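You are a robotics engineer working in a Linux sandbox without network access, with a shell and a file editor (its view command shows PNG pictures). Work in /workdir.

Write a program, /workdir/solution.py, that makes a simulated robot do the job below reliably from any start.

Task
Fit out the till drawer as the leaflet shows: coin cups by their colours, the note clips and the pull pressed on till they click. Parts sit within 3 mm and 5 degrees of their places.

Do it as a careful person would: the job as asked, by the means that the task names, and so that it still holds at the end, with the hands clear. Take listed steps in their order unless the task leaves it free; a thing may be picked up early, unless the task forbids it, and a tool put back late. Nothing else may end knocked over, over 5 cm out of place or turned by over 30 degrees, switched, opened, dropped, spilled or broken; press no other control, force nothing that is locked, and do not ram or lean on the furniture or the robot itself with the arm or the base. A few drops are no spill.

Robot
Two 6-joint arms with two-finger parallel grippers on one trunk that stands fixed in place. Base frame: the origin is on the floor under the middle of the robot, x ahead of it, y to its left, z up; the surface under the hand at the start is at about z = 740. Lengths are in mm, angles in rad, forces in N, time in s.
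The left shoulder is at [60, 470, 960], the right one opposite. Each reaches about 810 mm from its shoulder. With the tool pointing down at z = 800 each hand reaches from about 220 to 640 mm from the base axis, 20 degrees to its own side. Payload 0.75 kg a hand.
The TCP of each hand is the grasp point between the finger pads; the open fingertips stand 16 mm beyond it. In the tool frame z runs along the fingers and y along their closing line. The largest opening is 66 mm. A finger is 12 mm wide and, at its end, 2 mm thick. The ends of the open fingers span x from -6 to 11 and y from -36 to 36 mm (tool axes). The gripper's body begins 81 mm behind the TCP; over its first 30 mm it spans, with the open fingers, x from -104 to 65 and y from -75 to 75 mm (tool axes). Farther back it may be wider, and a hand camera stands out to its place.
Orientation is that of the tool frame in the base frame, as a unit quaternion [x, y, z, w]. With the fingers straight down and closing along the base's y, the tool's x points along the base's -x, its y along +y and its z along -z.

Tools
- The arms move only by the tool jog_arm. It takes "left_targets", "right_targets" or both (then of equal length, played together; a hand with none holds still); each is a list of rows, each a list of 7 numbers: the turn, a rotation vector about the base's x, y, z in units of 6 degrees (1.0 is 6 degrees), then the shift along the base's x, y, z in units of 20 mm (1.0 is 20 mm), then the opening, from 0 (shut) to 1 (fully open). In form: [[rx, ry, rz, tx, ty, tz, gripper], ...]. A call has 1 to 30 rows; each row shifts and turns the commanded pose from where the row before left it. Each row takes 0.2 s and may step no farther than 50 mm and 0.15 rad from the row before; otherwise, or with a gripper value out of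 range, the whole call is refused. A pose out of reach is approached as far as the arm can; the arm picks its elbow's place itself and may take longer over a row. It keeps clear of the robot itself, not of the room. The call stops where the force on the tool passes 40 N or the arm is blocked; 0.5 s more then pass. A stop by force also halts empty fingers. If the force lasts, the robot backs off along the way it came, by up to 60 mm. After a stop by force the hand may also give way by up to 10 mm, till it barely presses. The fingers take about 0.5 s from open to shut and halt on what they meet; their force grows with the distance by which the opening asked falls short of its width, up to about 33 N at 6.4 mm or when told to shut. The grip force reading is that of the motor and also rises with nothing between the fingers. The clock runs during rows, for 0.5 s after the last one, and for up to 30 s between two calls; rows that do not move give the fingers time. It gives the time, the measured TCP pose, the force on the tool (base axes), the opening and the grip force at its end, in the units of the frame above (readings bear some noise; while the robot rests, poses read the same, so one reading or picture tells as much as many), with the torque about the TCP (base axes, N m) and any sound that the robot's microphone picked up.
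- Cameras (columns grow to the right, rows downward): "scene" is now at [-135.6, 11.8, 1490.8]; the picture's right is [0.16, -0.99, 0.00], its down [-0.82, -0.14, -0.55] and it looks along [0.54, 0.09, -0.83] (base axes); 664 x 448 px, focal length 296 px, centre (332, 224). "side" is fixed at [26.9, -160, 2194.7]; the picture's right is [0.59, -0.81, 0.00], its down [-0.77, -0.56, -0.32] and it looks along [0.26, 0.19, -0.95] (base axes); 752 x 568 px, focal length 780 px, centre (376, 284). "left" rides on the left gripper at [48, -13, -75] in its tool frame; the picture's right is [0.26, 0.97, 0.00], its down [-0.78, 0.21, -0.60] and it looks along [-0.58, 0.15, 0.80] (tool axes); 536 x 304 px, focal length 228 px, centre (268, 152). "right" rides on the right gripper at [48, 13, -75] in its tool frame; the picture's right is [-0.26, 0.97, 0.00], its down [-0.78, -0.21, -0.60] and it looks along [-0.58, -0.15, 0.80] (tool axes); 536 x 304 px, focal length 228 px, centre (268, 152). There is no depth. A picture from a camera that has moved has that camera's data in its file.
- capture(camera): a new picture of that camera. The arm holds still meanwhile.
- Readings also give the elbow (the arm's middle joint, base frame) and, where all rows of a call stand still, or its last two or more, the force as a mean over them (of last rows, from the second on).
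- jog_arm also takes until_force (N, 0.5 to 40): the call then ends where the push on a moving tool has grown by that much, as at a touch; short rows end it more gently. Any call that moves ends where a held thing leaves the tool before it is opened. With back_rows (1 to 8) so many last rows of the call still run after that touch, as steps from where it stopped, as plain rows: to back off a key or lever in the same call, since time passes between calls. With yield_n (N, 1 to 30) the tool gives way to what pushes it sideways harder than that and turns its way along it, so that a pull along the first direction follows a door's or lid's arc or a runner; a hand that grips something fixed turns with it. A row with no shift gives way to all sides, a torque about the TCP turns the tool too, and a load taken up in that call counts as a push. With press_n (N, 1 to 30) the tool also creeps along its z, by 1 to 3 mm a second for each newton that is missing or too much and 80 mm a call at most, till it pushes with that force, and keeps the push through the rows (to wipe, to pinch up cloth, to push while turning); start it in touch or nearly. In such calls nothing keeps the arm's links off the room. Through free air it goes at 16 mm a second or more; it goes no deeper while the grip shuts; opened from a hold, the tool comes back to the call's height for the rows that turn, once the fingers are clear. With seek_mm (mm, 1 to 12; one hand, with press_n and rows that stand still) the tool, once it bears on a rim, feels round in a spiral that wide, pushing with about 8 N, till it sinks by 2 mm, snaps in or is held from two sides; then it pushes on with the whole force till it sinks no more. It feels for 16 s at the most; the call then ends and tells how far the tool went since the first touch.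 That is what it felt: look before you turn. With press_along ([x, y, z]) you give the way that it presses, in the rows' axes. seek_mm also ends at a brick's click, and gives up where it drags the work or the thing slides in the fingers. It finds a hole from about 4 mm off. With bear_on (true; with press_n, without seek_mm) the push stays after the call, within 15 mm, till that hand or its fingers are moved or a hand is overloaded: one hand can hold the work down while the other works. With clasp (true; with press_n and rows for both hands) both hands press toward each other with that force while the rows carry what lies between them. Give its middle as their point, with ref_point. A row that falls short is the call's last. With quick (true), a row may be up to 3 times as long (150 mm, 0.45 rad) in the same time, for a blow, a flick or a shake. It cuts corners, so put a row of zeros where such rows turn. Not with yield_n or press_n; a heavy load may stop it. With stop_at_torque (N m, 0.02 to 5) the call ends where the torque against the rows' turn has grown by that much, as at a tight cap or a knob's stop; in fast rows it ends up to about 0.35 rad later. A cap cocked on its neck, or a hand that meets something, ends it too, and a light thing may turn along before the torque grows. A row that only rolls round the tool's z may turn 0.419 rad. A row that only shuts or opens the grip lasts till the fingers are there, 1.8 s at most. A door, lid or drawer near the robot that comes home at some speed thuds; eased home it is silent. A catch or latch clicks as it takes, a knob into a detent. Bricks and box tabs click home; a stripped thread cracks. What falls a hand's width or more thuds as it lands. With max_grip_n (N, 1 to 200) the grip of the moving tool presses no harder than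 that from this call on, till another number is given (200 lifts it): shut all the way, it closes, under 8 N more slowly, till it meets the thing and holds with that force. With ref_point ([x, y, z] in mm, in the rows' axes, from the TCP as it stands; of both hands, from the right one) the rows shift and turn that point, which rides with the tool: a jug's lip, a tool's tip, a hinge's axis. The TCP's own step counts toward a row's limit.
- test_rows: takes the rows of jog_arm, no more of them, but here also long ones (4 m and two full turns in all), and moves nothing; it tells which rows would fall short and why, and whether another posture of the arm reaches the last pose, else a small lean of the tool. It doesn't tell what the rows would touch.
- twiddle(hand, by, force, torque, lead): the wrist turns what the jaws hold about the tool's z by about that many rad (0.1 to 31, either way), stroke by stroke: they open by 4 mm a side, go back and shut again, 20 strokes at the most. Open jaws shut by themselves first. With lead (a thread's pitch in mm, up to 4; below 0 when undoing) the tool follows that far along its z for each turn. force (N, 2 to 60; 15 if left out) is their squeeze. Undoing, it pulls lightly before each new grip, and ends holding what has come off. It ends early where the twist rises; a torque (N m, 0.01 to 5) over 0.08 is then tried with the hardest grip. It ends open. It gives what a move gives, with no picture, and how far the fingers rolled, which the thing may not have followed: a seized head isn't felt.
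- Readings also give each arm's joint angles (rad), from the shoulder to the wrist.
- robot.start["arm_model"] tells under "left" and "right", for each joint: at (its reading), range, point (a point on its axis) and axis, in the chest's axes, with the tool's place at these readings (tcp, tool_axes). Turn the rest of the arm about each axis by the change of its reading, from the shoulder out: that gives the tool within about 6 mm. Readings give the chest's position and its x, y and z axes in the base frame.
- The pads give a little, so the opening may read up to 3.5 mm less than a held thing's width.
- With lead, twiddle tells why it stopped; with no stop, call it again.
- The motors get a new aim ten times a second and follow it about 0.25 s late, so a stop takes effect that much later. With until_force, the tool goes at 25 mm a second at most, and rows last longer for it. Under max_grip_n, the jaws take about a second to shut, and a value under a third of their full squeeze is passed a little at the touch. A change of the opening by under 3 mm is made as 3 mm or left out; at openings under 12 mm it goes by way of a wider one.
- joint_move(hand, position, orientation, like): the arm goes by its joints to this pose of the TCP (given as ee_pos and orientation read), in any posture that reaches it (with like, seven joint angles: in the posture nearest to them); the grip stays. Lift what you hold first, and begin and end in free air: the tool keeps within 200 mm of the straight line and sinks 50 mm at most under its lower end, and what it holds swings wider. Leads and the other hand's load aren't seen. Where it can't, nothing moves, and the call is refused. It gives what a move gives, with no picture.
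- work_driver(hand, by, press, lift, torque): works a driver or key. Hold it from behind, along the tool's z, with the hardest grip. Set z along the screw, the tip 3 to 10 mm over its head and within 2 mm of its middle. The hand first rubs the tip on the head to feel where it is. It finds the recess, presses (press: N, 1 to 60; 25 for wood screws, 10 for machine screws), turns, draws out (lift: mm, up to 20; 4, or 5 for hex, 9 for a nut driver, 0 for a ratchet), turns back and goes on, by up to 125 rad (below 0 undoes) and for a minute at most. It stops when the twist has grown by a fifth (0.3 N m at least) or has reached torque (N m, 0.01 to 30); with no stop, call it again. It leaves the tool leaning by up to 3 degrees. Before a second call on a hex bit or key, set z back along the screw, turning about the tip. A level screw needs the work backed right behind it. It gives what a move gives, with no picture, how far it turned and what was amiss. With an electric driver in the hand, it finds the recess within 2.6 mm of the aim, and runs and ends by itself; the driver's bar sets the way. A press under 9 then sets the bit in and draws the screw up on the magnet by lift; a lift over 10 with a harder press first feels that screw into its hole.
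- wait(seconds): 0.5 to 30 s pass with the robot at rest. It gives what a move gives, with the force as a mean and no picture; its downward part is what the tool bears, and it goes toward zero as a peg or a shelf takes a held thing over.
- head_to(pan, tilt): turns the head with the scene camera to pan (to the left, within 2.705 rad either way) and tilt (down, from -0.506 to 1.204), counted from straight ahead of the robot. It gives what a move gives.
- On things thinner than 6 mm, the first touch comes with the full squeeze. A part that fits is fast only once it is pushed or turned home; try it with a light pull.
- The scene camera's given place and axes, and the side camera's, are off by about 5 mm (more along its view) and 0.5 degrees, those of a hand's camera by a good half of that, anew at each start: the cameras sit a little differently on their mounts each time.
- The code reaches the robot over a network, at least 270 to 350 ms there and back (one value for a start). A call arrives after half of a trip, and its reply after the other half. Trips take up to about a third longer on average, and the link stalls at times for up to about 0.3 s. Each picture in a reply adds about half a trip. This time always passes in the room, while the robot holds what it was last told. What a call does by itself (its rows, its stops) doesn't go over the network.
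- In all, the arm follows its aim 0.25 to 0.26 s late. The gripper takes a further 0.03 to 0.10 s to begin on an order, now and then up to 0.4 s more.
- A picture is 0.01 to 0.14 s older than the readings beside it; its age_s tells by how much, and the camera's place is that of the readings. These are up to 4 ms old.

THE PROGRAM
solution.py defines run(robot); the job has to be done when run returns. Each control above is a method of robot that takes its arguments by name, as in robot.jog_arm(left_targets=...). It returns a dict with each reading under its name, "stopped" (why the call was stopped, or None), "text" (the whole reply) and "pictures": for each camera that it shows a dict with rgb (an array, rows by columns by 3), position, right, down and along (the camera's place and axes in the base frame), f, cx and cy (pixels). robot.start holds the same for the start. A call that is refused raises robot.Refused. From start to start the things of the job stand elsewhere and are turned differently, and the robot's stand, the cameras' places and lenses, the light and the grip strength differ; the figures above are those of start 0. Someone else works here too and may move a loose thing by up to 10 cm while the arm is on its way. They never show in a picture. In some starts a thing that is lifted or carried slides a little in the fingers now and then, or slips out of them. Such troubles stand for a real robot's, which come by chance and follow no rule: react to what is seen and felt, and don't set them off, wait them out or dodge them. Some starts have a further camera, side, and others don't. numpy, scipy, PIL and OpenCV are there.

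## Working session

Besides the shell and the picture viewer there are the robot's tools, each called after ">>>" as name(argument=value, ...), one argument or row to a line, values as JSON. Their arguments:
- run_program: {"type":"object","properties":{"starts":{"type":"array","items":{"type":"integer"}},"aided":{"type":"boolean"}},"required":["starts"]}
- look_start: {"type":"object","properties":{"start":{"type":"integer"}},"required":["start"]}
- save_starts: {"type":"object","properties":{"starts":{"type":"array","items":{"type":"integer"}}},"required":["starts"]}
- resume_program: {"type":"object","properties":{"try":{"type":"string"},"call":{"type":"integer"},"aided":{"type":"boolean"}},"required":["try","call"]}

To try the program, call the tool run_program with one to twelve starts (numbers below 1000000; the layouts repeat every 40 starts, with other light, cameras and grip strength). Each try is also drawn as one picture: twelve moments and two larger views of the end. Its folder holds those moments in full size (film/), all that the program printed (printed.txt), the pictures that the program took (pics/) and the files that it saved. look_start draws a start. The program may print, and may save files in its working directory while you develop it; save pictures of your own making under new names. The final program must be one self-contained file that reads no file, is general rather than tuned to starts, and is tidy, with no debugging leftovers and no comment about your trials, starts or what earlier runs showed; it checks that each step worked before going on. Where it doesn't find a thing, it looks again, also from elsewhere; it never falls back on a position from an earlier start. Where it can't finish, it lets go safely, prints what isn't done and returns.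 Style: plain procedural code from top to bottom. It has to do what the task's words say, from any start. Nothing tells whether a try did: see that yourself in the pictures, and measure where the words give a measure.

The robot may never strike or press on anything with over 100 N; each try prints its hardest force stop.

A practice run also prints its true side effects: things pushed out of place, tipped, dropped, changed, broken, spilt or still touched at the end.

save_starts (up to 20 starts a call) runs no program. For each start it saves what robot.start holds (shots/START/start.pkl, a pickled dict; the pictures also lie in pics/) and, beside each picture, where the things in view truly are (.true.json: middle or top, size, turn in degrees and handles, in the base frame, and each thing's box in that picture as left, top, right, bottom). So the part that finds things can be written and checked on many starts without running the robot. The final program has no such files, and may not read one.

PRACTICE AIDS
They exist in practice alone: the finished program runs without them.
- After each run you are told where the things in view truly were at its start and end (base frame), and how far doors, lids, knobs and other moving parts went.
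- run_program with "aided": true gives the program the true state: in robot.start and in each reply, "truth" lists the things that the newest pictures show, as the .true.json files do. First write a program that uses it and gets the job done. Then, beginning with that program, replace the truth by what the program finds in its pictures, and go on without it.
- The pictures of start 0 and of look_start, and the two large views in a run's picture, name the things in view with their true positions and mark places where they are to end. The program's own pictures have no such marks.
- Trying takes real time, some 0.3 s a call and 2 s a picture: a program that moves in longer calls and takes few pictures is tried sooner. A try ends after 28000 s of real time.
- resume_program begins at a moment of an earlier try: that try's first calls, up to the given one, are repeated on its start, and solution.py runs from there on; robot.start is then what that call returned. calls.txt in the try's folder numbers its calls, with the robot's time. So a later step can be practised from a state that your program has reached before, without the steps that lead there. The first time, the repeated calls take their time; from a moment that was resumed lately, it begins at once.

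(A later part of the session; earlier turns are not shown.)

```bash
cd /workdir && cat src/01_head.py src/05_state.py src/09_move.py src/11_kinds.py
```

```text
"""Fits out the till drawer: long dividers, short dividers, front, coin cups, note clips, pull.

Every thing is a set of convex pieces. Its edges are fitted to the pictures, and one Kalman filter
keeps the places of all things together with the errors of the joints and of the cameras' mounts.
Each part is taken, passed from hand to hand where one hand cannot do it all, seated, and checked.
Lengths are in mm and angles in rad; a frame is a 4 x 4 matrix; a twist is (shift, rotation vector).
"""
from types import SimpleNamespace as Record

import cv2
import numpy as np
from scipy.spatial import ConvexHull
from scipy.spatial.distance import cdist
from scipy.spatial.transform import Rotation

cv2.setNumThreads(1)
X, Y, Z = 0, 1, 2
DEG = np.pi / 180
rng = np.random.default_rng(1)
inv, norm = np.linalg.inv, np.linalg.norm
# ---------------------------------------------------------------- what is known, and how well

world = Record(nodes=[], cov=np.zeros((0, 0)))


def spread_of(mm, degrees):
    return np.diag(np.r_[np.broadcast_to(mm, 3), np.broadcast_to(degrees, 3) * DEG] ** 2)


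def add_node(name, parent, M, spread, shape=None, **more):
    """Something with six unknowns in the filter. Its frame M is counted from its parent's and is None till found."""
    n = len(world.cov)
    node = Record(name=name, parent=parent, M=M, shape=shape, slot=slice(n, n + 6), side=0, **more)
    world.nodes.append(node)
    world.cov = np.pad(world.cov, (0, 6))
    doubt(node, spread)
    return node


def doubt(node, spread):
    world.cov[node.slot] = world.cov[:, node.slot] = 0
    world.cov[node.slot, node.slot] = spread


def pose(node):
    return np.eye(4) if node is None else pose(node.parent) @ node.M


def known(node):
    return node is None or node.M is not None and known(node.parent)


def loosen(thing, spread, about=None):
    """Adds doubt about the thing's place, counted in the given frame, else in the base's axes at the thing."""
    M = pose(thing)
    turn = adjoint(inv(M) @ (shift(*M[:3, 3]) if about is None else about))
    world.cov[thing.slot, thing.slot] += turn @ spread @ turn.T


def put(thing, parent, M, spread, about=None):
    """Takes the thing to be at frame M and to go with the parent from now on."""
    thing.parent, thing.M = parent, inv(pose(parent)) @ M
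    doubt(thing, 0)
    loosen(thing, spread, about)


def sway(node):
    """How the node's frame moves, as a twist in the base frame, with each of the filter's unknowns."""
    J = np.zeros((6, len(world.cov)))
    while node is not None:
        if node.side:
            J[:, node.slot] = J[:, node.play.slot] = joint_twists(node.side, backward(node.side, node.M))
        else:
            J[:, node.slot] = adjoint(pose(node))
        node = node.parent
    return J


def relation(thing, viewer):
    """How the thing's frame, seen from the viewer, moves with the unknowns; and the spread that this gives."""
    J = adjoint(inv(pose(thing))) @ (sway(thing) - sway(viewer))
    return J, J @ world.cov @ J.T + spread_of(.02, .01)


def learn(thing, viewer, fit):
    """Takes a fit of the thing in the viewer's picture into the filter."""
    J, spread = relation(thing, viewer)
    gain = world.cov @ J.T @ inv(np.eye(6) + fit.info @ (spread + spread_of(.08, .04)))
    change = gain @ fit.pull
    world.cov = world.cov - gain @ fit.info @ J @ world.cov
    world.cov = (world.cov + world.cov.T) / 2
    for node in world.nodes:
        if node.side:
            node.offset = node.offset + change[node.slot]
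            node.slack = node.slack + change[node.play.slot]
            node.M = forward(node.side, node.q + node.offset + node.slack)
        elif node.M is not None:
            node.M = node.M @ frame_of(change[node.slot])


def camera_frame(shot):
    M = shift(*shot['position'])
    M[:3, :3] = Rotation.from_matrix(np.array([shot['right'], shot['down'], shot['along']]).T).as_matrix()
    return M


def sharpen(side, q, point, place):
    """The joint angles next to q that bring a point of the tool to the place read for it."""
    near = apply(forward(side, q), point)
    return q + np.linalg.pinv(joint_twists(side, q, near)[:3]) @ (place - near)


def read_joints(reply, name, side):
    return sharpen(side, np.delete(np.array(reply[name + '_joint angles'], float), 2), np.zeros(3), reply[name + '_ee_pos'])


def add_arm(name, side, start):
    q = read_joints(start, name, side)
    arm = add_node(name, None, forward(side, q), spread_of(np.array([1, .7, .7]) * DEG, (2.2, 2.2, 2.8)), hand_shape(side),
                   q=q, offset=np.zeros(6), slack=np.zeros(6), width=66., opening=66., held=None, parked=False, sweep=())
    arm.side, arm.play = side, add_node(name + ' play', None, None, spread_of(0, 0))
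    arm.camera = add_node(name, arm, inv(arm.M) @ camera_frame(start['pictures'][name]), spread_of((2.5, 2.5, 5), .4))
    arm.camera.pic, arm.lens = picture(start['pictures'][name]), arm.camera.M[:3, 3].copy()
    arm.fingers = [add_node(name + ' finger', arm, shift(y=33 * s), spread_of(.15, .15), finger_shape(s)) for s in (-1, 1)]
    skins = [finger.shape.skin for finger in arm.fingers] + [arm.shape.skin]
    arm.skin = np.vstack(skins)
    arm.spreads = np.repeat([[0, -1, 0], [0, 1, 0], [0, 0, 0]], [len(points) for points in skins], 0)
    arm.margins = np.clip(-arm.skin[:, Z] - 15, 0, 60) / 10
    return arm


def take_readings(reply):
    """Brings the arms' frames up to date. A joint that has moved has a new share of its play."""
    for arm in world.arms:
        q, arm.width = read_joints(reply, arm.name, arm.side), reply[arm.name + '_width']
        travel = np.abs(q - arm.q)
        if travel.max() > .004:
            arm.slack = np.zeros(6)
            doubt(arm.play, spread_of(.03 * DEG, .09))
            world.cov[arm.slot, arm.slot] += min(travel.max(), 1) * spread_of(.01 * DEG, .03)
        arm.q, arm.M = q, forward(arm.side, q + arm.offset + arm.slack)
        for finger, s in zip(arm.fingers, (-1, 1)):
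            finger.M[Y, 3] = s * arm.width / 2
# ---------------------------------------------------------------- moving the arms

FRICTION = np.array([5, 10.5, 6, 2.5, 2.5, 3.5]) / 1000


class Trouble(Exception):
    """Something did not go as it should."""


def lose(thing):
    """Forgets where a thing is."""
    thing.last, arm = pose(thing), arm_of(thing)
    thing.parent, thing.M = None, None
    if arm:
        arm.held = None


def send(*moves, **options):
    """Plays rows; each move is (arm, rows)."""
    try:
        reply = world.robot.jog_arm(**{arm.name + '_targets': rows for arm, rows in moves}, **options)
    except world.robot.Refused as refusal:
        reply = dict(stopped=str(refusal))
    else:
        take_readings(reply)
        world.clicks += 'click' in reply['text']
    for arm, _ in moves:
        if reply['stopped'] or 'press_n' in options:
            arm.want, arm.aim, arm.synced = arm.q, arm.q + arm.sag + FRICTION * arm.way, False
    for arm in world.arms:
        if arm.held and arm.width < arm.held.width - 1.5:
            lose(arm.held)
            raise Trouble('a part slipped out of the fingers')
    if reply['stopped'] and 'press_n' not in options:
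        raise Trouble(reply['stopped'])


def rows_along(arm, path):
    """The rows that lead the joints through a path. Their aims run ahead by what friction and weight take from them."""
    aims, rows = [arm.aim], []
    for q in path - arm.offset - arm.slack:
        arm.way, arm.want = np.clip(arm.way + (q - arm.want) / .0005, -1, 1), q
        aims.append(q + arm.sag + FRICTION * arm.way)
    frames = forward(arm.side, np.transpose(aims))
    for twist in map(gap, frames, frames[1:]):
        count = int(max(norm(twist[:3]) / 49, norm(twist[3:]) / .148)) + 1
        rows += count * [[*twist[3:] / count / (6 * DEG), *twist[:3] / count / 20, arm.opening / 66]]
    arm.aim, arm.parked = aims[-1], False
    return rows


def jog(arm, path, learning=1., **options):
    """Goes through a path of the joints, and takes that share of the miss at its end for sag."""
    rows = rows_along(arm, path)
    for k in range(0, len(rows), 30):
        send((arm, rows[k:k + 30]), **options)
    dev_jog(arm, not learning)  # dev
    missed = learning * (arm.want - arm.q)
    arm.want, arm.sag = arm.want - missed, arm.sag + missed


def standing(arm, count=1):
    return arm, count * [[0] * 6 + [arm.opening / 66]]


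def set_fingers(arm, opening, **options):
    arm.opening = min(opening, 66.)
    send(standing(arm), **options)


def press(arm, way, force, reach, **options):
    """Goes on along a direction, by that many mm or so, till the tool pushes with the force."""
    ahead = forward(arm.side, backward(arm.side, shift(*20 * way) @ arm.M) - arm.offset - arm.slack)
    way = unit(gap(forward(arm.side, arm.q), ahead)[:3])
    send(standing(arm, min(30, 8 + int(reach / 3))), press_n=force, press_along=way.tolist(), **options)


def paced(side, path, pace):
    """Cuts a path into rows of about that many mm, with a gentle start and end."""
    frames = forward(side, path.T)
    done = np.cumsum([0] + [max(norm(twist[:3]), 300 * norm(twist[3:]), 1e-6) for twist in map(gap, frames, frames[1:])])
    steps = np.r_[.5, np.ones(int(done[-1] / pace)), .5]
    return np.transpose([np.interp(np.cumsum(steps) / steps.sum() * done[-1], done, q) for q in path.T])


def between(start, goal, count=12):
    twist, shares = gap(start, goal), np.linspace(0, 1, count)[:, None]
    frames = np.tile(start, (count, 1, 1))
    frames[:, :3, :3] = Rotation.from_rotvec(shares * twist[3:]).as_matrix() @ start[:3, :3]
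    frames[:, :3, 3] += shares * twist[:3]
    return frames


def wanted(arm):
    """The tool frame that was last asked for; in free air, the one that was reached."""
    return forward(arm.side, arm.want + arm.offset + arm.slack)


def slide(arm, M, pace=12, **options):
    """Leads the tool straight to a frame."""
    path = backward(arm.side, between(wanted(arm), M))
    if np.abs(np.diff(path, axis=0)).max() > .4:
        raise Trouble('the wrist would have to turn over')
    jog(arm, paced(arm.side, np.clip(path, JOINT_LOW - .1, JOINT_HIGH + .1), pace), **options)


def settle(arm, M, way, learning):
    """Draws back and comes to a tool frame along a direction, so that each joint has taken up its friction."""
    q = backward(arm.side, M)
    back = backward(arm.side, shift(*-14 * way) @ M) - q
    back = np.copysign(np.maximum(np.abs(back), [.012, .022, .018, .016, .016, .02]), back)
    jog(arm, q + np.outer([1, *np.linspace(1, 0, 8)], back), learning)


def lift(arm, height=HOVER, **options):
    slide(arm, shift(z=height) @ arm.M, 15, **options)


def route(arm, goal):
    """A path of the joints that keeps clear of everything."""
    start = backward(arm.side, arm.M)
    ends = arm_room(arm, np.array([start, goal]))
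    for attempt in range(60):
        stops = [start, goal]
        if attempt:
            rise = shift(*rng.normal(size=2) * 2 * attempt, rng.uniform(15, 40 + 12 * min(attempt, 16)))
            first, last = (backward(arm.side, rise @ forward(arm.side, q)) for q in stops)
            middle = (first + last) / 2 + rng.normal(size=6) * min(.015 * attempt, .5)
            stops[1:1] = np.clip([first, middle, last], np.maximum(JOINT_LOW, [-9, -9, .65, -9, -9, -9]), JOINT_HIGH)
        path = np.vstack([np.linspace(a, b, 10) for a, b in zip(stops, stops[1:])])
        probes = paced(arm.side, path, 25)
        ahead = 25 * np.arange(len(probes))
        needed = np.minimum(20, np.minimum(ends[0] + .1 * ahead, ends[1] + .1 * ahead[::-1]) - 2)
        if (arm_room(arm, probes) > needed).all():
            return path
    raise Trouble('no clear way for the %s arm' % arm.name)


def joint_move(arm, M):
    """After this, the aim that the motors follow is known."""
    aim, before = backward(arm.side, M), arm.q
    try:
        take_readings(world.robot.joint_move(hand=arm.name, position=M[:3, 3].tolist(), like=np.insert(aim, 2, 0).tolist(),
                                             orientation=Rotation.from_matrix(M[:3, :3]).as_quat().tolist()))
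    except world.robot.Refused:
        return
    arm.aim, arm.want, arm.way, arm.synced = aim, arm.q, np.clip((arm.q - before) / .005, -1, 1), True
    arm.sag = arm.aim - arm.q - FRICTION * arm.way


def travel(arm, M):
    if not arm.synced:
        joint_move(arm, shift(z=8) @ forward(arm.side, arm.q))
    jog(arm, paced(arm.side, route(arm, backward(arm.side, M)), 32 if arm.held else 42))


def parking(arm):
    return shift(330, 560 * arm.side, 1000) @ spin(Z, 30 * DEG * arm.side) @ spin(Y, np.pi)


def park(arm):
    if not arm.parked:
        travel(arm, parking(arm))
        arm.parked = True
# ---------------------------------------------------------------- the kinds of things, and how a hand can hold them

PAD = np.array([2.3, 0, 11])


def grasps_on(shape, sites):
    """All ways to pinch a shape. A site is (point between the pads, closing direction, width, cost)."""
    rows = []
    for point, across, width, cost in sites:
        base = shift(*point)
        base[:3, :3] = Rotation.align_vectors([across], [[0, 1, 0]])[0].as_matrix()
        rows += [(base @ spin(Y, lean) @ spin(Z, turn) @ shift(*-PAD), width, cost)
                 for lean in np.arange(0, 360, 15) * DEG for turn in (0, np.pi)]
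    frames, widths, costs = map(np.array, zip(*rows))
    clear = np.all([hand_room(arm, frames, widths + 2, [(shape, np.eye(4))], 2, -np.inf) > .5 for arm in world.arms], 0)
    return Record(frames=frames[clear], widths=widths[clear], costs=costs[clear])


def make_kind(name, shape, sites=(), turns=(np.eye(4),), alike=(), unlike=(), **more):
    """turns: the ways it can rest on the table, the usual ones first. homes: the frames it can have in its holder.
    Turned by a frame in alike it is the same; by one in unlike it only looks much the same."""
    traits = dict(usual=1, plain=True, force=200, holder=None, apart=None, least=16, sure=.42, fair=.38, push=12,
                  leeway=spread_of((6, 6, .5), (.4, .4, min(8, 300 / shape.radius))))
    return Record(name=name, shape=shape, grasps=grasps_on(shape, sites) if sites else None, unlike=unlike,
                  rests=[resting(shape, turn) for turn in turns], alike=np.array([np.eye(4), *alike]), **{**traits, **more})


def make_kinds():
    ex, ey, ez = np.eye(3)
    upright, half = [np.eye(4)], [spin(axis, np.pi) for axis in (X, Y, Z)]
    flat, aside = ([spin(axis, s * np.pi / 2) for s in (-1, 1)] for axis in (X, Y))

    def board(name, shape, spots, turns, **more):
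        _, thick, tall = shape.high - shape.low
        sites = [((x, 0, s * (tall / 2 - 9)), ey, round(thick), (x / 70) ** 2) for x in spots for s in (-1, 1)]
        sites += [((x, 0, 0), ez, tall, 2 + (x / 70) ** 2) for x in spots]
        homes = np.array([shift(0, y, 4 + tall / 2) @ turn for y in np.arange(-170, 171, 2) for turn in upright + half[2:]])
        pokes = [((x, 0, tall / 2), np.pi / 2) for x in spots]
        return make_kind(name, shape, sites, turns, holder='rack', homes=homes, pokes=pokes,
                         leeway=spread_of((5, 5, 2), (1, 1, 2)), **more)

    walls = [((x, 111, 34), ey, 10, 0) for x in (-130, -88, -56, -16, 16, 56, 88, 130)] + [((0, 111, 40), ey, 10, 1)]
    walls += [((x, y, 44), ex, 11, 0) for x in (-146.5, 146.5) for y in (-91, -53, -5, 40, 85)]
    kinds = [make_kind('box', box_shape(), walls, least=60, fair=.47, leeway=spread_of((7, 7, .1), (.03, .03, 2))),
             make_kind('leaflet', leaflet_shape(), leeway=spread_of((8, 8, .5), (4, 4, 3))),
             make_kind('rack', rack_shape(), sure=.22), make_kind('rail', rail_shape(), sure=.35),
             board('long divider', divider_shape(290, SHORT_SLOTS, 1, 'walnut'), (-96, -48, -18, 18, 48, 96), flat,
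                   alike=half[2:], unlike=half[:1], usual=0, entry=46, guided=42),
             board('short divider', divider_shape(208, (-87, -31), -1, 'birch'), (-59, -10, 20, 50, 78), flat,
                   unlike=half, usual=0, entry=34, guided=8),
             board('front', front_shape(), (-90, -45, 0, 45, 90), upright + flat, alike=half[1:2], unlike=half[2:], entry=46, guided=42)]
    sites = [((0, 0, z), ey, 49, 0) for z in (14.5, -14.5)] + [((0, 0, 0), ey, 49, 1)] + [((0, 0, z), ex, 32, .5) for z in (13.5, -13.5)]
    pokes = [((0, 23 * s, 20), np.pi / 2) for s in (-1, 1)] + [((14.5 * s, 0, 20), 0) for s in (-1, 1)]
    kinds += [make_kind(colour + ' cup', cup_shape(colour), sites, upright + [flat[0], aside[0], half[0]], alike=half[2:],
                        unlike=half[:1], entry=40, guided=18, pokes=pokes, force=15, push=6, plain=colour != 'grey') for colour in ('red', 'yellow', 'grey')]
    sites = [((0, 0, 12.5), ex, 20, .5), ((0, 0, 11.5), ey, 16.4, 0)]
    sites += [((0, y, z), across, width, 2) for y, z in [(-36, -8.3), (-60, -18.3)] for across, width in [(ex, 16.2), ((0, -.385, .923), 2.7)]]
    kinds.append(make_kind('note clip', clip_shape(), sites, aside + [spin(X, -12.5 * DEG), spin(X, 155 * DEG)], holder='rail',
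                           homes=np.array([shift(x, 0, 27.3) @ turn for x in np.arange(-100, 101, 2) for turn in upright + half[2:]]),
                           usual=2, plain=False, entry=10.5, guided=6, pokes=[((0, 0, 16.5), yaw) for yaw in (0, np.pi / 2)], push=28))
    sites = [((x, -10, z), ey, 10, abs(x) / 10) for x in (-7, 0, 7) for z in (-4.5, 4.5)]
    sites += [((x, -10, 0), ez, 15.6, 2 + abs(x) / 20) for x in (-30, 0, 30)]
    kinds.append(make_kind('pull', pull_shape(), sites, upright + flat[1:], alike=half[1:2], entry=8, guided=5))
    return {kind.name: kind for kind in kinds}


def list_places():
    """The leaflet's steps: which kind of part goes where in the box, and along which way.
    Cups come in on a slant, which sets the first of two against its wall and the second against the first."""
    ex, ey, ez = np.eye(3)
    places = []

    def add(name, M, way=-ez, slant=0 * ex, beyond=0 * ex):
        places.append(Record(number=len(places), kind=world.kinds[name], M=M, way=way, slant=slant, beyond=beyond, part=None, clicked=False))

    for y in LONG_SLOTS[::-1]:
        add('long divider', shift(0, y, FLOOR + 13))
    for x in SHORT_SLOTS:
        add('short divider', shift(x, 6, FLOOR + 13) @ spin(Z, np.pi / 2))
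    add('front', shift(0, FRONT_SLOT, FLOOR + 23))
    for k, colour in enumerate(3 * ['red'] + 3 * ['yellow'] + 2 * ['grey']):
        side = -1 if k < 6 else 1
        add(colour + ' cup', shift(NOTCHES[k // 2] + side * (16.5, -16.5)[k % 2], np.mean(LONG_SLOTS), FLOOR + 20),
            slant=.16 * side * ex, beyond=(1.5, 4.9)[k % 2] * side * ex)
    for x in NOTCHES:
        add('note clip', shift(x, 111, 36))
    add('pull', shift(0, FRONT_SLOT - 13, FLOOR + 23), ey)
    return places


def add_thing(kind):
    return add_node(kind.name, None, None, spread_of(0, 0), kind.shape, kind=kind, seen=None, last=None, leads=np.zeros(0))
```

```bash
cd /workdir && cat src/10_look.py src/12_plan.py
```

```text
# ---------------------------------------------------------------- looking for things and at things

def snap(camera):
    reply = world.robot.capture(camera=camera.name)
    shot, arm = reply['pictures'][camera.name], camera.parent
    camera.pic = picture(shot)
    dev_snap(camera, reply)  # dev
    if arm:
        arm.q = sharpen(arm.side, arm.q, arm.lens, shot['position'])
        imagine(arm)
    return shot


def quality(fit):
    return 0 if fit is None or fit.count <= 16 or fit.surprise > 40 else (fit.score + fit.weakest) / 2


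def seated_spread(place, depth):
    """The spread of a part that is guided in its place but may stand that far out; and the frame that it is counted in."""
    along, radius = np.abs(place.way), place.kind.shape.radius
    tilts = np.minimum(np.where(along, 40, 57 * depth) / radius, 4)
    return spread_of(np.where(along, depth, .5), tilts), pose(world.box) @ shift(*place.M[:3, 3])


def leeway(thing):
    """How a thing may have shifted unseen: a spread, and the frame that it is counted in."""
    arm = arm_of(thing)
    if arm:
        return spread_of((7, .2, 7), (.3, 8, .3)), arm.M @ shift(*PAD)
    if thing.parent is world.box:
        return next(seated_spread(place, 6) for place in world.places if place.part is thing)
    if thing is not world.box and known(world.box) and in_box(pose(thing)[:3, 3]):
        return spread_of(5, 5), None
    return thing.kind.leeway, None


def best_fit(camera, thing):
    """Fits the thing where it is expected. Where that goes badly it looks wider, and then whether the thing has shifted."""
    fit = match(camera, thing)
    if fit is None or fit.count <= thing.kind.least:
        return None
    dev_fit(camera, thing, fit)  # dev

    def bettered(spread):
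        again = max((match(camera, thing, spread=spread) for _ in range(2)), key=quality)
        dev_fit(camera, thing, again, 'again')  # dev
        return again if quality(again) > max(quality(fit) + .06, thing.kind.fair) and again.count > .6 * fit.count else None

    if quality(fit) < .58:
        fit = bettered(3 * relation(thing, camera)[1]) or fit
    if quality(fit) < .56 or fit.surprise > 20:
        kept = world.cov.copy()
        loosen(thing, *leeway(thing))
        shifted = bettered(None)
        if shifted:
            return shifted
        world.cov = kept
    return fit


def own_edges(edges, rival):
    """Which of the edge points lie on no edge of the rival."""
    apart = edges.pixels[:, None] - rival.pixels
    return ~((np.abs((apart * rival.normal).sum(2)) < 2) & (norm(apart, axis=2) < 20) & (np.abs(edges.normal @ rival.normal.T) > .85)).any(1)


def turn_round(camera, thing, M):
    """Weighs frame M against those that look much the same, by the edges in which they differ. True if one of them wins."""
    exact, leads = spread_of(.05, .02), []
    for turn in thing.kind.unlike:
        fits = [match(camera, thing, M @ T, exact) for T in (np.eye(4), turn)]
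        if None in fits:
            return False
        leads.append(np.subtract(*[(a.trust - .35)[own_edges(a.edges, b.edges)].sum() for a, b in (fits, fits[::-1])]))
    thing.leads = thing.leads + np.array(leads)
    dev_note('  way round', thing.name, np.round(leads, 1), np.round(thing.leads, 1))  # dev
    if thing.leads.min() > -2.5:
        return False
    turn = thing.kind.unlike[thing.leads.argmin()]
    change = np.eye(len(world.cov))
    change[thing.slot, thing.slot] = adjoint(inv(turn))
    thing.M, thing.leads, world.cov = thing.M @ turn, 0 * thing.leads, change @ world.cov @ change.T
    return True


def certainty(thing):
    """By how much the thing's way round leads over the others."""
    return thing.leads.min(initial=np.inf)


def follow(camera, thing):
    """Learns the thing's place from the last picture. True if it is seen, False if it is gone, None if that can't be told."""
    fit = best_fit(camera, thing)
    for _ in range(2):
        if fit and fit.score > .35 and camera.parent and certainty(thing) < 15 and turn_round(camera, thing, pose(thing) @ frame_of(fit.twist)):
            fit = best_fit(camera, thing)
        else:
            break
    if quality(fit) > thing.kind.fair:
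        learn(thing, camera, fit)
        return True
    return False if fit and fit.count > 2 * thing.kind.least else None


def look(camera, *things):
    """Takes a picture and follows the box and the things in it. Tells whether the last of them is seen."""
    snap(camera)
    seen = None
    for thing in [world.box] * (known(world.box) and all(thing is not world.box for thing in things)) + list(things):
        seen = thing.seen = follow(camera, thing)
    dev_done(camera)  # dev
    return seen


def detect(camera, things):
    """Looks in the last picture for those of the things whose place isn't known. The surest finds are taken first."""
    missing = {thing.name: thing for thing in things if thing.M is None}
    finds = [(*judge(camera, thing, M), thing.kind) for thing in missing.values() for M in suggest(camera, thing.kind)]
    dev_note('  finds', camera.name, {n: sorted([round(float(f[0]), 2) for f in finds if f[2].name == n])[:-5:-1] for n in missing})  # dev
    for score, M, kind in sorted(finds, key=lambda find: -find[0]):
        thing = next((thing for thing in things if thing.kind is kind and thing.M is None), None)
        if thing is None or score < kind.sure - .06 * (camera.parent is None):
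            continue
        taken = [(t.shape, pose(t)) for t in world.fixtures + world.parts if known(t) and t.name != kind.holder]
        if np.mean(room_around(apply(M, kind.shape.inner), taken, 5, -np.inf) < 4) > (.2 if kind.grasps else .5):
            continue
        put(thing, None, M, kind.leeway + spread_of((6, 6, 0), (0, 0, 1)))
        thing.leads, thing.doubts = np.zeros(len(kind.unlike)), 0
        thing.seen = follow(camera, thing)
        dev_note('  detect', thing.name, round(score, 2), M[:3, 3].round(), thing.seen)  # dev
        if not thing.seen and kind.grasps:
            lose(thing)
    dev_done(camera)  # dev


def view_gain(camera, things):
    """How much a picture would tell about the things."""
    view, gain = inv(pose(camera)), 0
    for thing in things:
        M = view @ pose(thing)
        others = neighbours(camera, thing, M)
        edges = visible_edges(camera.pic, thing.shape, M, others, view[:3, Z])
        info = edges.slope.T @ edges.slope / (4 + len(edges.index) / 30) * (len(edges.index) > 1.5 * thing.kind.least)
        gain += np.linalg.slogdet(np.eye(6) + info @ (relation(thing, camera)[1] + spread_of(.3, .2)))[1]
        if certainty(thing) < 4:
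            rival = visible_edges(camera.pic, thing.shape, M @ thing.kind.unlike[thing.leads.argmin()], others, view[:3, Z])
            gain += min(own_edges(edges, rival).sum() + own_edges(rival, edges).sum(), 40) / 4
    return gain


def views_of(arm, target, distance):
    """Tool frames from which the hand's camera looks down at a point, and their costs; the cheapest first."""
    count = 2500
    turns = rng.uniform(-np.pi, np.pi, (2, count))
    frames = spin(Z, turns[0]) @ spin(Y, np.pi - rng.uniform(0, 1.1, count)) @ spin(Z, turns[1])
    spots = apply(arm.camera.M, rng.uniform([-.4, -.3, 1], [.4, .15, 1], (count, 3)) * rng.uniform(.8, 1.3, (count, 1)) * distance)
    rays = unit(apply(frames, (spots - arm.camera.M[:3, 3])[:, None])[:, 0])
    frames[:, :3, 3] = target - apply(frames, spots[:, None])[:, 0]
    away = np.abs(backward(arm.side, frames) - arm.q).max(1)
    costs = np.where(rays[:, Z] < -.45, .4 * strain(arm, frames) + .7 * away + 2 * rays[:, Z], np.inf)
    best = np.argsort(costs)[:min(120, (costs < np.inf).sum())]
    best = best[rng.random(len(best)) < 25 / (25 + np.arange(len(best)))]
    return frames[best], costs[best]


def go_and_see(target, things=(), arms=None, distance=170, margin=22):
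    """Brings the camera of a free hand to where it sees the most of the things. Gives that camera."""
    choices = []
    for arm in arms or [arm for arm in world.arms if not arm.held]:
        frames, costs = views_of(arm, target, distance)
        if len(frames) == 0:
            continue
        arm.opening, was = 66., arm.opening
        clear = arm_room(arm, backward(arm.side, frames), margin + 1) > margin
        arm.opening = was
        for M, cost in list(zip(frames[clear], costs[clear]))[:14]:
            imagine(arm, M)
            choices.append((cost + arm.parked - view_gain(arm.camera, things), arm, M))
        imagine(arm)
    if not choices:
        if distance > 330:
            raise Trouble('no place to look from')
        return go_and_see(target, things, arms, 1.3 * distance, margin)
    _, arm, M = min(choices, key=lambda choice: choice[0])
    if not other(arm).held:
        park(other(arm))
    arm.opening = 66.
    travel(arm, M)
    return arm.camera


def inspect(thing, *also):
    """Looks at a thing from a good place."""
    camera = go_and_see(apply(pose(thing), thing.shape.middle), [thing, *also], distance=130 + .4 * thing.shape.radius)
    return look(camera, *also, thing)


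def loose_parts():
    return [part for part in world.parts if part.M is not None and part.parent is None]


def review(camera):
    """Takes a picture and checks all the loose parts that it shows. What is missed more often than seen is gone."""
    things = loose_parts()
    look(camera, *filter(known, world.fixtures[1:]), *things)
    for thing in things:
        thing.doubts = max(thing.doubts + {True: -1, False: 1, None: 0}[thing.seen], -1)
        if thing.doubts > 0:
            dev_note('  gone', thing.name)  # dev
            lose(thing)


def search(things):
    """Finds the things whose place isn't known: with the head's camera, then with the hands' all over the table."""
    for arm in world.arms:
        park(arm)
    look(world.scene)
    detect(world.scene, [thing for thing in things if thing.kind.plain])
    missing = {thing.name: thing.kind for thing in things if thing.M is None}
    hints = [suggest(world.scene, kind) for kind in missing.values()]
    spots = [thing.last[:3, 3] * [1, 1, 0] + [0, 0, TABLE] for thing in things if thing.M is None and thing.last is not None]
    spots += [frames[k][:3, 3] for k in range(6) for frames in hints if k < len(frames)]
    spots += [np.array([x, y, TABLE]) for y in range(540, -541, -180) for x in (280, 460, 640)]
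    visited = []
    for spot in spots:
        if all(thing.M is not None for thing in things):
            return
        if over_table(spot) > 0 and all(norm(spot - seen) > 70 for seen in visited):
            visited.append(spot)
            try:
                camera = go_and_see(spot, distance=230, margin=55)
            except Trouble:
                continue
            review(camera)
            detect(camera, world.fixtures)
            detect(camera, things + world.parts)
# ---------------------------------------------------------------- planning a part's way into the box

PASSING, SETTING_DOWN = 6., 5.
# Balls that fill the hand, as (x, y, z, radius, share of the opening).
BALLS = np.array([(x, s * y, z, r, s / 2) for s in (-1, 1) for x, y, z, r in [(2.6, 2, 10, 7), (2, 6, -4, 12), (0, 11, -24, 19), (0, 15, -52, 28)]]
                 + [(0, y, -96, 36, 0) for y in (-50, 0, 50)] + [(45, 0, -84, 28, 0), (-75, 0, -112, 42, 0), (0, 0, -160, 55, 0)])


def study(kind):
    """Works out which two grasps leave room for each other, and which ones the table allows in each way of resting."""
    grasps = kind.grasps
    centres = apply(grasps.frames, BALLS[:, :3] + (grasps.widths + 14)[:, None, None] * BALLS[:, 4:] * [0, 1, 0]).astype('f4')
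    kind.apart = np.ones((len(centres), len(centres)), bool)
    for a, b in np.ndindex(len(BALLS), len(BALLS)):
        kind.apart &= cdist(centres[:, a], centres[:, b], 'sqeuclidean') > (BALLS[a, 3] + BALLS[b, 3] + 4) ** 2
    frames = [shift(z=TABLE) @ rest @ grasps.frames for rest in kind.rests]
    kind.rest_costs = np.array([np.where((hand_room(world.arms[0], M, grasps.widths + 12, []) > 1.5) & (M[:, Z, Z] < -.45),
                                         4 * (1 + M[:, Z, Z]), np.inf) for M in frames])


def goal_of(place, short=0):
    """The frame in which the part is home, or that far short of it."""
    return pose(world.box) @ shift(*-short * place.way) @ place.M


def placing_costs(arm, place, frames, widths, *but):
    """For each way round that the part may go in, and each grasp."""
    goal, bodies = goal_of(place, 2.5 * place.way[Y]), bodies_on_table(*but)
    return np.array([stance_cost(arm, goal @ turn @ frames, widths + 4, bodies) for turn in place.kind.alike])


def onward_costs(place):
    """For each arm and grasp: the cost of getting the part home from there, with changes of grip where they help."""
    kind, grasps = place.kind, place.kind.grasps
    if kind.apart is None:
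        study(kind)
    firm = grasps.costs < 2
    costs = np.full((2, len(firm)), np.inf)
    costs[:, firm] = [placing_costs(arm, place, grasps.frames[firm], grasps.widths[firm]).min(0) for arm in world.arms]
    for _ in range(3):
        taking = costs + grasps.costs
        passed = np.where(kind.apart, taking[::-1, None], np.inf).min(2)
        rested = (kind.rest_costs + (kind.rest_costs + taking.min(0)).min(1, keepdims=True)).min(0)
        costs = np.minimum(costs, np.minimum(PASSING + passed, SETTING_DOWN + rested))
    return costs


def best_pick(parts, onward, whim=0):
    """The part, arm, grasp and opening to begin with."""
    choices = []
    for part in parts:
        grasps, bodies = part.kind.grasps, bodies_on_table(part)
        for arm, ahead in zip(world.arms, onward):
            able = np.flatnonzero(ahead < np.inf)
            for extra, fee in [(13, 0), (5, 2)] if len(able) else []:
                costs = stance_cost(arm, pose(part) @ grasps.frames[able], np.minimum(grasps.widths[able] + extra, 66), bodies)
                costs += (grasps.costs + ahead)[able] + fee + whim * rng.random(len(able))
                choices.append((costs.min(), part, arm, able[costs.argmin()], extra))
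    cost, *choice = min(choices, key=lambda choice: choice[0], default=[np.inf])
    dev_note('pick cost', cost, [c.name for c in choice[:2]], choice[2:])  # dev
    if cost == np.inf:
        raise Trouble('no way to take a %s and get it to its place' % parts[0].name)
    return choice


def meeting(giver, grasp, width):
    """A tool frame for the giver at which the other hand can come and take the part by the grasp; or None."""
    taker, count = other(giver), 6000
    frames = np.tile(np.eye(4), (count, 1, 1))
    frames[:, :3, :3] = Rotation.from_quat(rng.normal(size=(count, 4))).as_matrix()
    frames[:, :3, 3] = rng.uniform([260, -130, 860], [480, 130, 1030], (count, 3))
    takes, back = frames @ giver.held.M @ grasp, shift(z=-55)
    costs = sum(strain(arm, M) + strain(arm, M @ back) for arm, M in [(giver, frames), (taker, takes)]) + frames[:, Z, 3] / 100
    found, taker.opening, was = None, min(width + 20, 66), taker.opening
    for k in np.argsort(costs)[:min(12, (costs < np.inf).sum())]:
        imagine(taker, parking(taker))
        if arm_room(giver, backward(giver.side, frames[k:k + 1]), 30)[0] > 25:
            imagine(giver, frames[k])
            rooms = arm_room(taker, backward(taker.side, np.array([takes[k] @ back, takes[k]])), 30)
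            if rooms[0] > 8 and rooms[1] > 1.5:
                found = frames[k]
                break
    taker.opening = was
    for arm in world.arms:
        imagine(arm)
    return found


def free_spot(arm, rest, next_arm, next_grasp, next_width, keep_off=()):
    """A frame at which the held part can be set down in the given way and then be taken by the next grasp; or None."""
    part, count = arm.held, 3000
    frames = standing_at(rng.uniform([190, -600, -np.pi], [720, 600, np.pi], (count, 3))) @ rest
    tools, nexts = frames @ inv(part.M), frames @ next_grasp
    costs = strain(arm, tools) + strain(next_arm, nexts) + norm(tools[:, :3, 3] - arm.M[:3, 3], axis=1) / 400
    costs[over_table(frames[:, :3, 3]) < part.shape.radius + 15] = np.inf
    best = np.argsort(costs)[:min(400, (costs < np.inf).sum())]
    bodies = bodies_on_table() + list(keep_off)
    room = room_around(apply(shift(z=7) @ frames[best], part.shape.skin), bodies + [(world.box.shape, pose(world.box))], 25, -np.inf)
    best = best[room.min(1, initial=25) > 6][:50]
    costs = (stance_cost(arm, tools[best], part.width + 12, bodies) + stance_cost(next_arm, nexts[best], next_width + 13, bodies)
             + costs[best] / 2 + in_box(frames[best, :3, 3]))
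    return frames[best[costs.argmin()]] if costs.min(initial=np.inf) < np.inf else None
```

```bash
cd /workdir && cat src/13_handle.py src/14_box.py src/04_shapes.py; cat dev/tr.sh
```

```text
# ---------------------------------------------------------------- taking, passing and setting down

def grasp_of(part):
    """The index of the listed grasp that is nearest to the way in which the part is held."""
    probes = np.array([PAD, PAD + [20, 0, 0], PAD - [0, 0, 30]])
    return norm(apply(part.kind.grasps.frames, probes) - apply(inv(part.M), probes), axis=2).sum(1).argmin()


def close_on(arm, part, index):
    """Shuts the fingers on the part. The pads centre it and turn it square to themselves."""
    grasp, width = part.kind.grasps.frames[index], part.kind.grasps.widths[index]
    set_fingers(arm, 0, max_grip_n=part.kind.force)
    dev_note('closed', arm.name, part.name, width, arm.width)  # dev
    if not width - 5.5 < arm.width < width + 2.5:
        set_fingers(arm, width + 14)
        raise Trouble('the fingers did not close on the %s as they should' % part.name)
    M = inv(arm.M) @ pose(part)
    across, pinch = (M @ grasp)[:3, Y], apply(M @ grasp, PAD)
    square = frame_of(np.r_[0, 0, 0, np.cross(across, [0, 1, 0])])
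    M = shift(*pinch * [1, 0, 1]) @ square @ shift(*-pinch) @ M
    if part.parent is not None and part.parent.side:
        part.parent.held = None
    put(part, arm, arm.M @ M, spread_of((1, .15, 1), (.25, 1.5, .15)), arm.M @ shift(*PAD))
    arm.held, part.width = part, arm.width


def let_go(arm, extra=10):
    """Opens the fingers; the part stays where it is."""
    part, arm.held = arm.held, None
    put(part, None, pose(part), spread_of((1.5, 1.5, 1), (1, 1, 1.5)))
    set_fingers(arm, part.width + 1 + extra)


def take(part, arm, index, extra):
    """Comes down on a part that rests, and grips it."""
    grasp, width = part.kind.grasps.frames[index], part.kind.grasps.widths[index]
    park(other(arm))
    arm.opening, expected = 66., pose(part)
    travel(arm, shift(z=HOVER) @ expected @ grasp)
    loosen(part, part.kind.leeway / 16)
    seen = look(arm.camera, part)
    if not seen or certainty(part) < 3:
        if not inspect(part):
            lose(part)
            raise Trouble('the %s is not where it was' % part.name)
        part.leads = part.leads + 1
        return False
    if np.abs(apply(pose(part), part.shape.corners) - apply(expected, part.shape.corners)).max() > 12:
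        return False
    arm.opening = min(width + extra, 66)
    slide(arm, shift(z=30) @ pose(part) @ grasp, 15)
    if look(arm.camera, part) is False:
        lift(arm, 40)
        return False
    slide(arm, shift(z=9) @ pose(part) @ grasp, 10)
    slide(arm, pose(part) @ grasp, 5)
    if norm(gap(arm.M, pose(part) @ grasp)[:3]) > 4:
        lift(arm)
        raise Trouble('the fingers met something on the way to the %s' % part.name)
    try:
        close_on(arm, part, index)
    except Trouble:
        lift(arm)
        loosen(part, part.kind.leeway)
        raise
    return True


def check_held(arm):
    """Looks how the part lies in the fingers."""
    part = arm.held
    loosen(part, spread_of((1.5, 0, 1.5), (0, 1.5, 0)), arm.M @ shift(*PAD))
    return look(arm.camera, part)


def pass_on(giver, index, M):
    """The other hand takes the part by the given grasp, with the giver's tool at frame M."""
    taker, part = other(giver), giver.held
    grasp, width = part.kind.grasps.frames[index], part.kind.grasps.widths[index]
    park(taker)
    travel(giver, M)
    check_held(giver)
    taker.opening = min(width + 20, 66)
    travel(taker, pose(part) @ grasp @ shift(z=-55))
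    look(taker.camera, part)
    slide(taker, pose(part) @ grasp @ shift(z=-25))
    look(taker.camera, part)
    slide(taker, pose(part) @ grasp @ shift(z=-7), 8)
    slide(taker, pose(part) @ grasp, 5)
    given = part.width
    try:
        close_on(taker, part, index)
    except Trouble:
        slide(taker, taker.M @ shift(z=-55))
        raise
    set_fingers(giver, given + 16)
    slide(giver, giver.M @ shift(z=-55))
    park(giver)


def set_down(arm, M):
    """Sets the held part down so that it rests at frame M."""
    part = arm.held
    park(other(arm))
    box_was = pose(world.box)
    travel(arm, shift(z=HOVER) @ M @ inv(part.M))
    check_held(arm)
    if in_box(M[:3, 3]):
        M = pose(world.box) @ inv(box_was) @ M
    slide(arm, shift(z=8) @ M @ inv(part.M))
    slide(arm, shift(z=-1.5) @ M @ inv(part.M), 4, learning=0)
    let_go(arm)
    lift(arm)


def put_away(arm):
    """Sets the held part down in any way in which it can rest."""
    part = arm.held
    for k in np.argsort(part.kind.rest_costs[:, grasp_of(part)]):
        M = free_spot(arm, part.kind.rests[k], arm, inv(part.M), part.width)
        if M is not None:
            return set_down(arm, M)
    raise Trouble('no free spot for the %s' % part.name)


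def change_grip(arm, onward, limit):
    """Passes the held part on or sets it down, if that leads home at a cost under the limit."""
    part, kind, grasps = arm.held, arm.held.kind, arm.held.kind.grasps
    taking = onward + grasps.costs
    passing = np.where(kind.apart[grasp_of(part)], PASSING + taking[int(arm is world.arms[0])], np.inf)
    setting = SETTING_DOWN + (kind.rest_costs + kind.rest_costs[:, [grasp_of(part)]])[:, None] + taking
    options = [(passing[k], k, None, None) for k in np.argsort(passing)[:10]]
    options += [(setting[r, a, k], k, kind.rests[r], world.arms[a])
                for r, a, k in zip(*np.unravel_index(np.argsort(setting, None)[:8], setting.shape))]
    for cost, index, rest, next_arm in sorted(options, key=lambda option: option[0]):
        if cost >= limit:
            break
        if rest is None:
            M = meeting(arm, grasps.frames[index], grasps.widths[index])
        else:
            M = free_spot(arm, rest, next_arm, grasps.frames[index], grasps.widths[index])
        dev_note('change', cost, index, rest is None, M is not None)  # dev
        if M is not None:
            pass_on(arm, index, M) if rest is None else set_down(arm, M)
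            return True
    return False
# ---------------------------------------------------------------- sliding the box within reach

def see_box(camera, *things):
    """Like look, for a picture that must show the box."""
    loosen(world.box, spread_of((.3, .3, 0), (0, 0, .06)))
    seen = look(camera, *things)
    if world.box.seen is False and look(world.scene, world.box) is False:
        lose(world.box)
        raise Trouble('the box is not where it was')
    return seen


def placing_frames(place):
    """The tool frames, counted from the box, that have room at a place when the earlier parts are in."""
    kind, firm = place.kind, place.kind.grasps.costs < 2
    frames = np.vstack([shift(*-2.5 * place.way) @ place.M @ turn @ kind.grasps.frames[firm] for turn in kind.alike])
    widths, down = np.tile(kind.grasps.widths[firm], len(kind.alike)), frames[:, Z, Z] < -.45
    bodies = [(world.box.shape, np.eye(4))] + [(earlier.kind.shape, earlier.M) for earlier in world.places[:place.number]]
    frames = frames[down][hand_room(world.arms[0], frames[down], widths[down] + 4, bodies, 3, 0) > .5]
    return frames[rng.permutation(len(frames))[:60]]


def reach_costs(spots, place):
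    """How awkward a place is for the arms, with the box at each of the frames."""
    frames = spots[:, None] @ placing_frames(place)
    sides = [np.sign(pose(part)[Y, 3]) for part in loose_parts() if part.kind is place.kind and abs(pose(part)[Y, 3]) > 170]
    return np.min([np.maximum(strain(arm, frames), strain(arm, shift(z=HOVER) @ frames) - 1).min(1, initial=40)
                   + PASSING * np.mean(np.array(sides or [0]) == -arm.side) for arm in world.arms], 0)


def box_paths(goals):
    return np.array([between(pose(world.box), goal, 6) for goal in goals])


def best_spot(places):
    """The frame to which the box is best slid for the places, with the parts that are in the way; or None."""
    start, count = pose(world.box), 3000
    goals = start @ spin(Z, rng.uniform(-.4, .4, count))
    goals[:, :2, 3] += rng.normal(size=(count, 2)) * rng.uniform(20, 170, (count, 1))
    rim = np.vstack([np.linspace(a, b, 14) for a, b in zip(RIM, np.roll(RIM, 1, 0))])
    goals = goals[(over_table(apply(goals, RIM)) > 15).all(1) & (norm(goals[:, :2, 3] - [400, 0], axis=1) < 200)][:500]
    goals = np.concatenate([[start], goals])
    swept = apply(box_paths(goals), rim).reshape(len(goals), -1, 3)
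    costs = norm(goals[:, :3, 3] - start[:3, 3], axis=1) / 100 + 6 * (np.arange(len(goals)) > 0)
    blocked = []
    for thing in [fixture for fixture in world.fixtures if known(fixture)] + loose_parts():
        M = pose(thing)
        outline = ConvexHull(apply(M, thing.shape.corners.reshape(-1, 3))[:, :2]).equations
        room = (swept[..., :2] @ outline[:, :2].T + outline[:, 2]).max(2).min(1)
        blocks = (room < min(room[0] - 2, 14)) & ~in_box(M[:3, 3])
        costs += np.where(blocks, np.inf if thing.kind.grasps is None or thing.shape.radius > 100 else 7, 0)
        blocked.append((thing, blocks))
    able = np.flatnonzero(costs < np.inf)
    costs[able] += sum(reach_costs(goals[able], place) * (3 if place is places[0] else 1) for place in places)
    best = costs.argmin()
    dev_note('box cost', costs[0], costs[best], goals[best][:2, 3], gap(start, goals[best])[5] / DEG, [t.name for t, b in blocked if b[best]])  # dev
    return (goals[best], [thing for thing, blocks in blocked if blocks[best]]) if best else None


def grip_box(arm, index):
    grasp, width = world.box.kind.grasps.frames[index], world.box.kind.grasps.widths[index]
    arm.opening = 66.
    travel(arm, shift(z=HOVER) @ pose(world.box) @ grasp)
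    see_box(arm.camera)
    arm.opening = width + 14
    slide(arm, shift(z=25) @ pose(world.box) @ grasp, 15)
    slide(arm, pose(world.box) @ grasp, 7)
    set_fingers(arm, 0, max_grip_n=200)
    loosen(world.box, spread_of((2, 2, 0), (0, 0, .7)))
    dev_note('box grip', arm.name, width, arm.width)  # dev
    if not width - 5.5 < arm.width < width + 2.5:
        raise Trouble('the fingers did not close on the box as they should')


def release_box(arms):
    for arm in arms:
        arm.opening = arm.width + 16
    if arms:
        send(*map(standing, arms))
    for arm in arms:
        lift(arm)


def box_grips(goal):
    """Which hands take the box by which grasps, to slide it to a frame: both, if they can."""
    grasps, (left, right) = world.box.kind.grasps, world.arms
    frames = pose(world.box) @ grasps.frames
    costs = [stance_cost(arm, frames, grasps.widths + 14, bodies_on_table()) + strain(arm, goal @ grasps.frames) + grasps.costs
             for arm in world.arms]
    span = cdist(frames[:, :3, 3], frames[:, :3, 3])
    pairs = np.where(span > 170, costs[0][:, None] + costs[1] - span / 60, np.inf)
    for i, j in zip(*np.unravel_index(np.argsort(pairs, None)[:min(40, (pairs < np.inf).sum())], pairs.shape)):
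        imagine(left, frames[i])
        left.sweep = [(0, 0, HOVER)]
        room = arm_room(right, backward(right.side, np.array([frames[j], shift(z=HOVER) @ frames[j]])), 20, bodies_of(left))
        imagine(left)
        left.sweep = ()
        if room.min() > 15:
            return [(left, i), (right, j)]
    side, index = np.unravel_index(np.argmin(costs), np.shape(costs))
    if costs[side][index] == np.inf:
        raise Trouble('the box cannot be gripped')
    return [(world.arms[side], index)]


def slide_box(goal):
    grips = box_grips(goal)
    arms = [arm for arm, _ in grips]
    for arm in world.arms:
        park(arm)
    for arm, index in grips:
        grip_box(arm, index)
    start = pose(world.box)
    path = between(start, goal, 4 + int(np.abs(apply(goal, RIM) - apply(start, RIM)).max() / 12))[1:]
    holds = [inv(start) @ wanted(arm) for arm in arms]
    try:
        send(*[(arm, rows_along(arm, backward(arm.side, path @ hold))) for arm, hold in zip(arms, holds)])
    finally:
        moved = np.mean([gap(start, arm.M @ inv(hold)) for arm, hold in zip(arms, holds)], 0)
        put(world.box, None, shift(*moved[:2]) @ start @ spin(Z, moved[5]), world.box.kind.leeway)
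        release_box(arms)
    see_box(arms[-1].camera)
    dev_note('slid', gap(pose(world.box), goal) * [1, 1, 1, 57, 57, 57])  # dev


def move_aside(part, keep_off):
    """Sets a part down elsewhere, the same way up."""
    for _ in range(4):
        _, arm, index, extra = best_pick([part], np.zeros((2, len(part.kind.grasps.costs))))
        rest = shift(*-pose(part)[:2, 3], -TABLE) @ pose(part)
        if take(part, arm, index, extra):
            lift(arm)
            M = free_spot(arm, rest, arm, part.kind.grasps.frames[index], part.width, keep_off)
            if M is None:
                raise Trouble('no free spot for the %s' % part.name)
            return set_down(arm, M)


def bring_box(places):
    """Slides the box to where the arms reach the places well, if that is worth it."""
    for _ in range(5):
        spot = best_spot(places)
        if spot is None:
            return
        goal, parts = spot
        room = solid([block(-175, 175, -140, 140, 0, 60)], 'birch', 40)
        for part in parts:
            move_aside(part, [(room, M) for M in box_paths([goal])[0]])
        slide_box(goal)
# ---------------------------------------------------------------- the shapes of the things and of the robot

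TABLE, FLOOR = 740., 8.
FRONT_SLOT, LONG_SLOTS, SHORT_SLOTS, NOTCHES = -105., (-81., -25.), (-72., 0., 72.), (-108., -36., 36., 108.)
RIM = np.array([(-152., -116, 0), (152, -116, 0), (152, 116, 0), (-152, 116, 0)])


def post(a, b, low, high, ease_a, ease_b):
    """The outline of what stands between two slots, with a bevel on each side that is eased."""
    return [(a, low), (b, low), *([(b, high - 1.8), (b - 1.3, high)] if ease_b else [(b, high)]),
            *([(a + 1.3, high), (a, high - 1.8)] if ease_a else [(a, high)])]


def box_shape():
    """Origin under the middle, x along the long dividers, y toward the back wall."""
    pieces = [block(-152, 152, -116, 116, 0, 7.7)]
    for s in (-1, 1):
        pieces.append(block(s * 146.4, s * 152, -116, 116, 7.7, 54))
        for n, (a, b) in enumerate(spans(-116, 116, [(FRONT_SLOT, 12.5)] + [(y, 6.4) for y in LONG_SLOTS])):
            pieces.append(prism(post(a, b, 7.7, 54, n > 0, n < 3), X, s * 141, s * 146.4))
    notches, slots = [(x, 21.2) for x in NOTCHES], [(x, 6.4) for x in SHORT_SLOTS]
    pieces.append(block(-141, 141, 111.5, 116, 7.7, 36))
    pieces += [block(a, b, 111.5, 116, 36, 42) for a, b in spans(-141, 141, notches)]
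    pieces += [block(a, b, 106, 111.5, 7.7, 36) for a, b in spans(-141, 141, slots)]
    pieces += [prism(post(a, b, 36, 42, n in (2, 4, 6), n in (1, 3, 5)), Y, 106, 111.5)
               for n, (a, b) in enumerate(spans(-141, 141, notches + slots))]
    return solid(pieces, 'birch', 3)


def divider_shape(length, notches, side, colour):
    """Origin in the middle; the notches are in the upper (side 1) or the lower half (-1)."""
    teeth = [prism(post(a, b, 0, 13, n > 0, n < len(notches)), Y, -3, 3) * [1, 1, side]
             for n, (a, b) in enumerate(spans(-length / 2, length / 2, [(x, 6.6) for x in notches]))]
    return solid([block(-length / 2, length / 2, -3, 3, -13 * side, 0)] + teeth, colour)


def front_shape():
    """Origin in the middle; the holes face -y."""
    return solid([block(-145, 145, -6, 6, -23, 23)], 'oak', holes=[prism(octagon(x, 0, 3.4), Y, -6.1, -5) for x in (-24, 24)])


def cup_shape(colour):
    """Origin in the middle."""
    return solid([block(-16, 16, -24.5, 24.5, -20, -17)] + [block(13 * s, 16 * s, -24.5, 24.5, -17, 20) for s in (-1, 1)]
                 + [block(-13, 13, 21.5 * s, 24.5 * s, -17, 20) for s in (-1, 1)], colour)


def clip_shape():
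    """Origin between the jaws' roots; the tongue points to -y."""
    bends = [(-8.2, 3.3), (-77, -25.4), (-89.3, -21.8)]
    tongue = [prism([(y, z + t) for y, z in bends[k:k + 2] for t in (-1.45, 1.45)], X, -8.1, 8.1) for k in (0, 1)]
    return solid([block(-10, 10, -8.2, 8.2, 0, 16.5)] + [block(-10, 10, 5.4 * s, 8.2 * s, -10.5, 0) for s in (-1, 1)] + tongue, 'black')


def pull_shape():
    """The pegs point to +y; the posts end at y = 7."""
    bar = [(-10 + y * a, z * b) for y, z in [(5, 6), (3, 7.8)] for a in (-1, 1) for b in (-1, 1)]
    return solid([prism(bar, X, -38, 38)] + [block(x - 6, x + 6, -5, 7, -6, 6) for x in (-24, 24)]
                 + [prism(octagon(x, 0, 2.8), Y, 7, 15) for x in (-24, 24)], 'brass')


def rail_shape():
    return solid([block(-107, 107, -4.6, 4.6, 0, 27.3), block(-107, 107, 4.6, 34, 0, 4.3)], 'green')


def rack_shape():
    return solid([block(52 * s, 72 * s, -118, 118, 0, 14) for s in (-1, 1)]
                 + [block(-52, 52, 98 * s, 118 * s, 0, 3.7) for s in (-1, 1)], 'green')


def leaflet_shape():
    return solid([prism([(0, 0), (2, 0), (180, 245), (178, 245)], X, -213, 213)], 'white', 5)


def taper(*sections):
    return np.array([(x, y, z) for z, x0, x1, y0, y1 in sections for x in (x0, x1) for y in (y0, y1)], float)


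def finger_shape(side):
    """In the tool frame, with the hand shut."""
    root = prism([(-22.4, -39.7), (18.8, -39.7), (26.5, -47), (29, -52), (27, -58), (19, -63), (-19, -63), (-25, -55)], Y, 5.6, 23)
    pieces = [taper((16, -2.3, 7.6, 0, 1), (-39.7, -22.4, 18.8, 5.6, 25.2)), root, block(-19, 19, 7, 25, -81, -63)]
    return solid([piece * [1, side, 1] for piece in pieces], 'black', 2.2)


def hand_shape(side):
    return solid([block(-24, 24, -75, 75, -112, -81), block(-30, 30, -32, 32, -215, -112),
                  block(24, 65, -15 * side - 12, -15 * side + 12, -95, -73),
                  prism([(-24, -100), (-66, -100), (-92, -88), (-106, -118), (-70, -140), (-24, -140)], Y, -23, 23)], 'black', 7)
#!/bin/bash
# tr.sh RUN from to
awk -v a=${2:-0} -v b=${3:-99999} '$1>=a && $1<=b' /workdir/runs/$1*/trace.txt | grep -v "fit \|finds\|detect\|way round\|truth\|offsets" | sed 's/np.int64//g; s/np.float64//g' | cut -c1-${4:-150}
```

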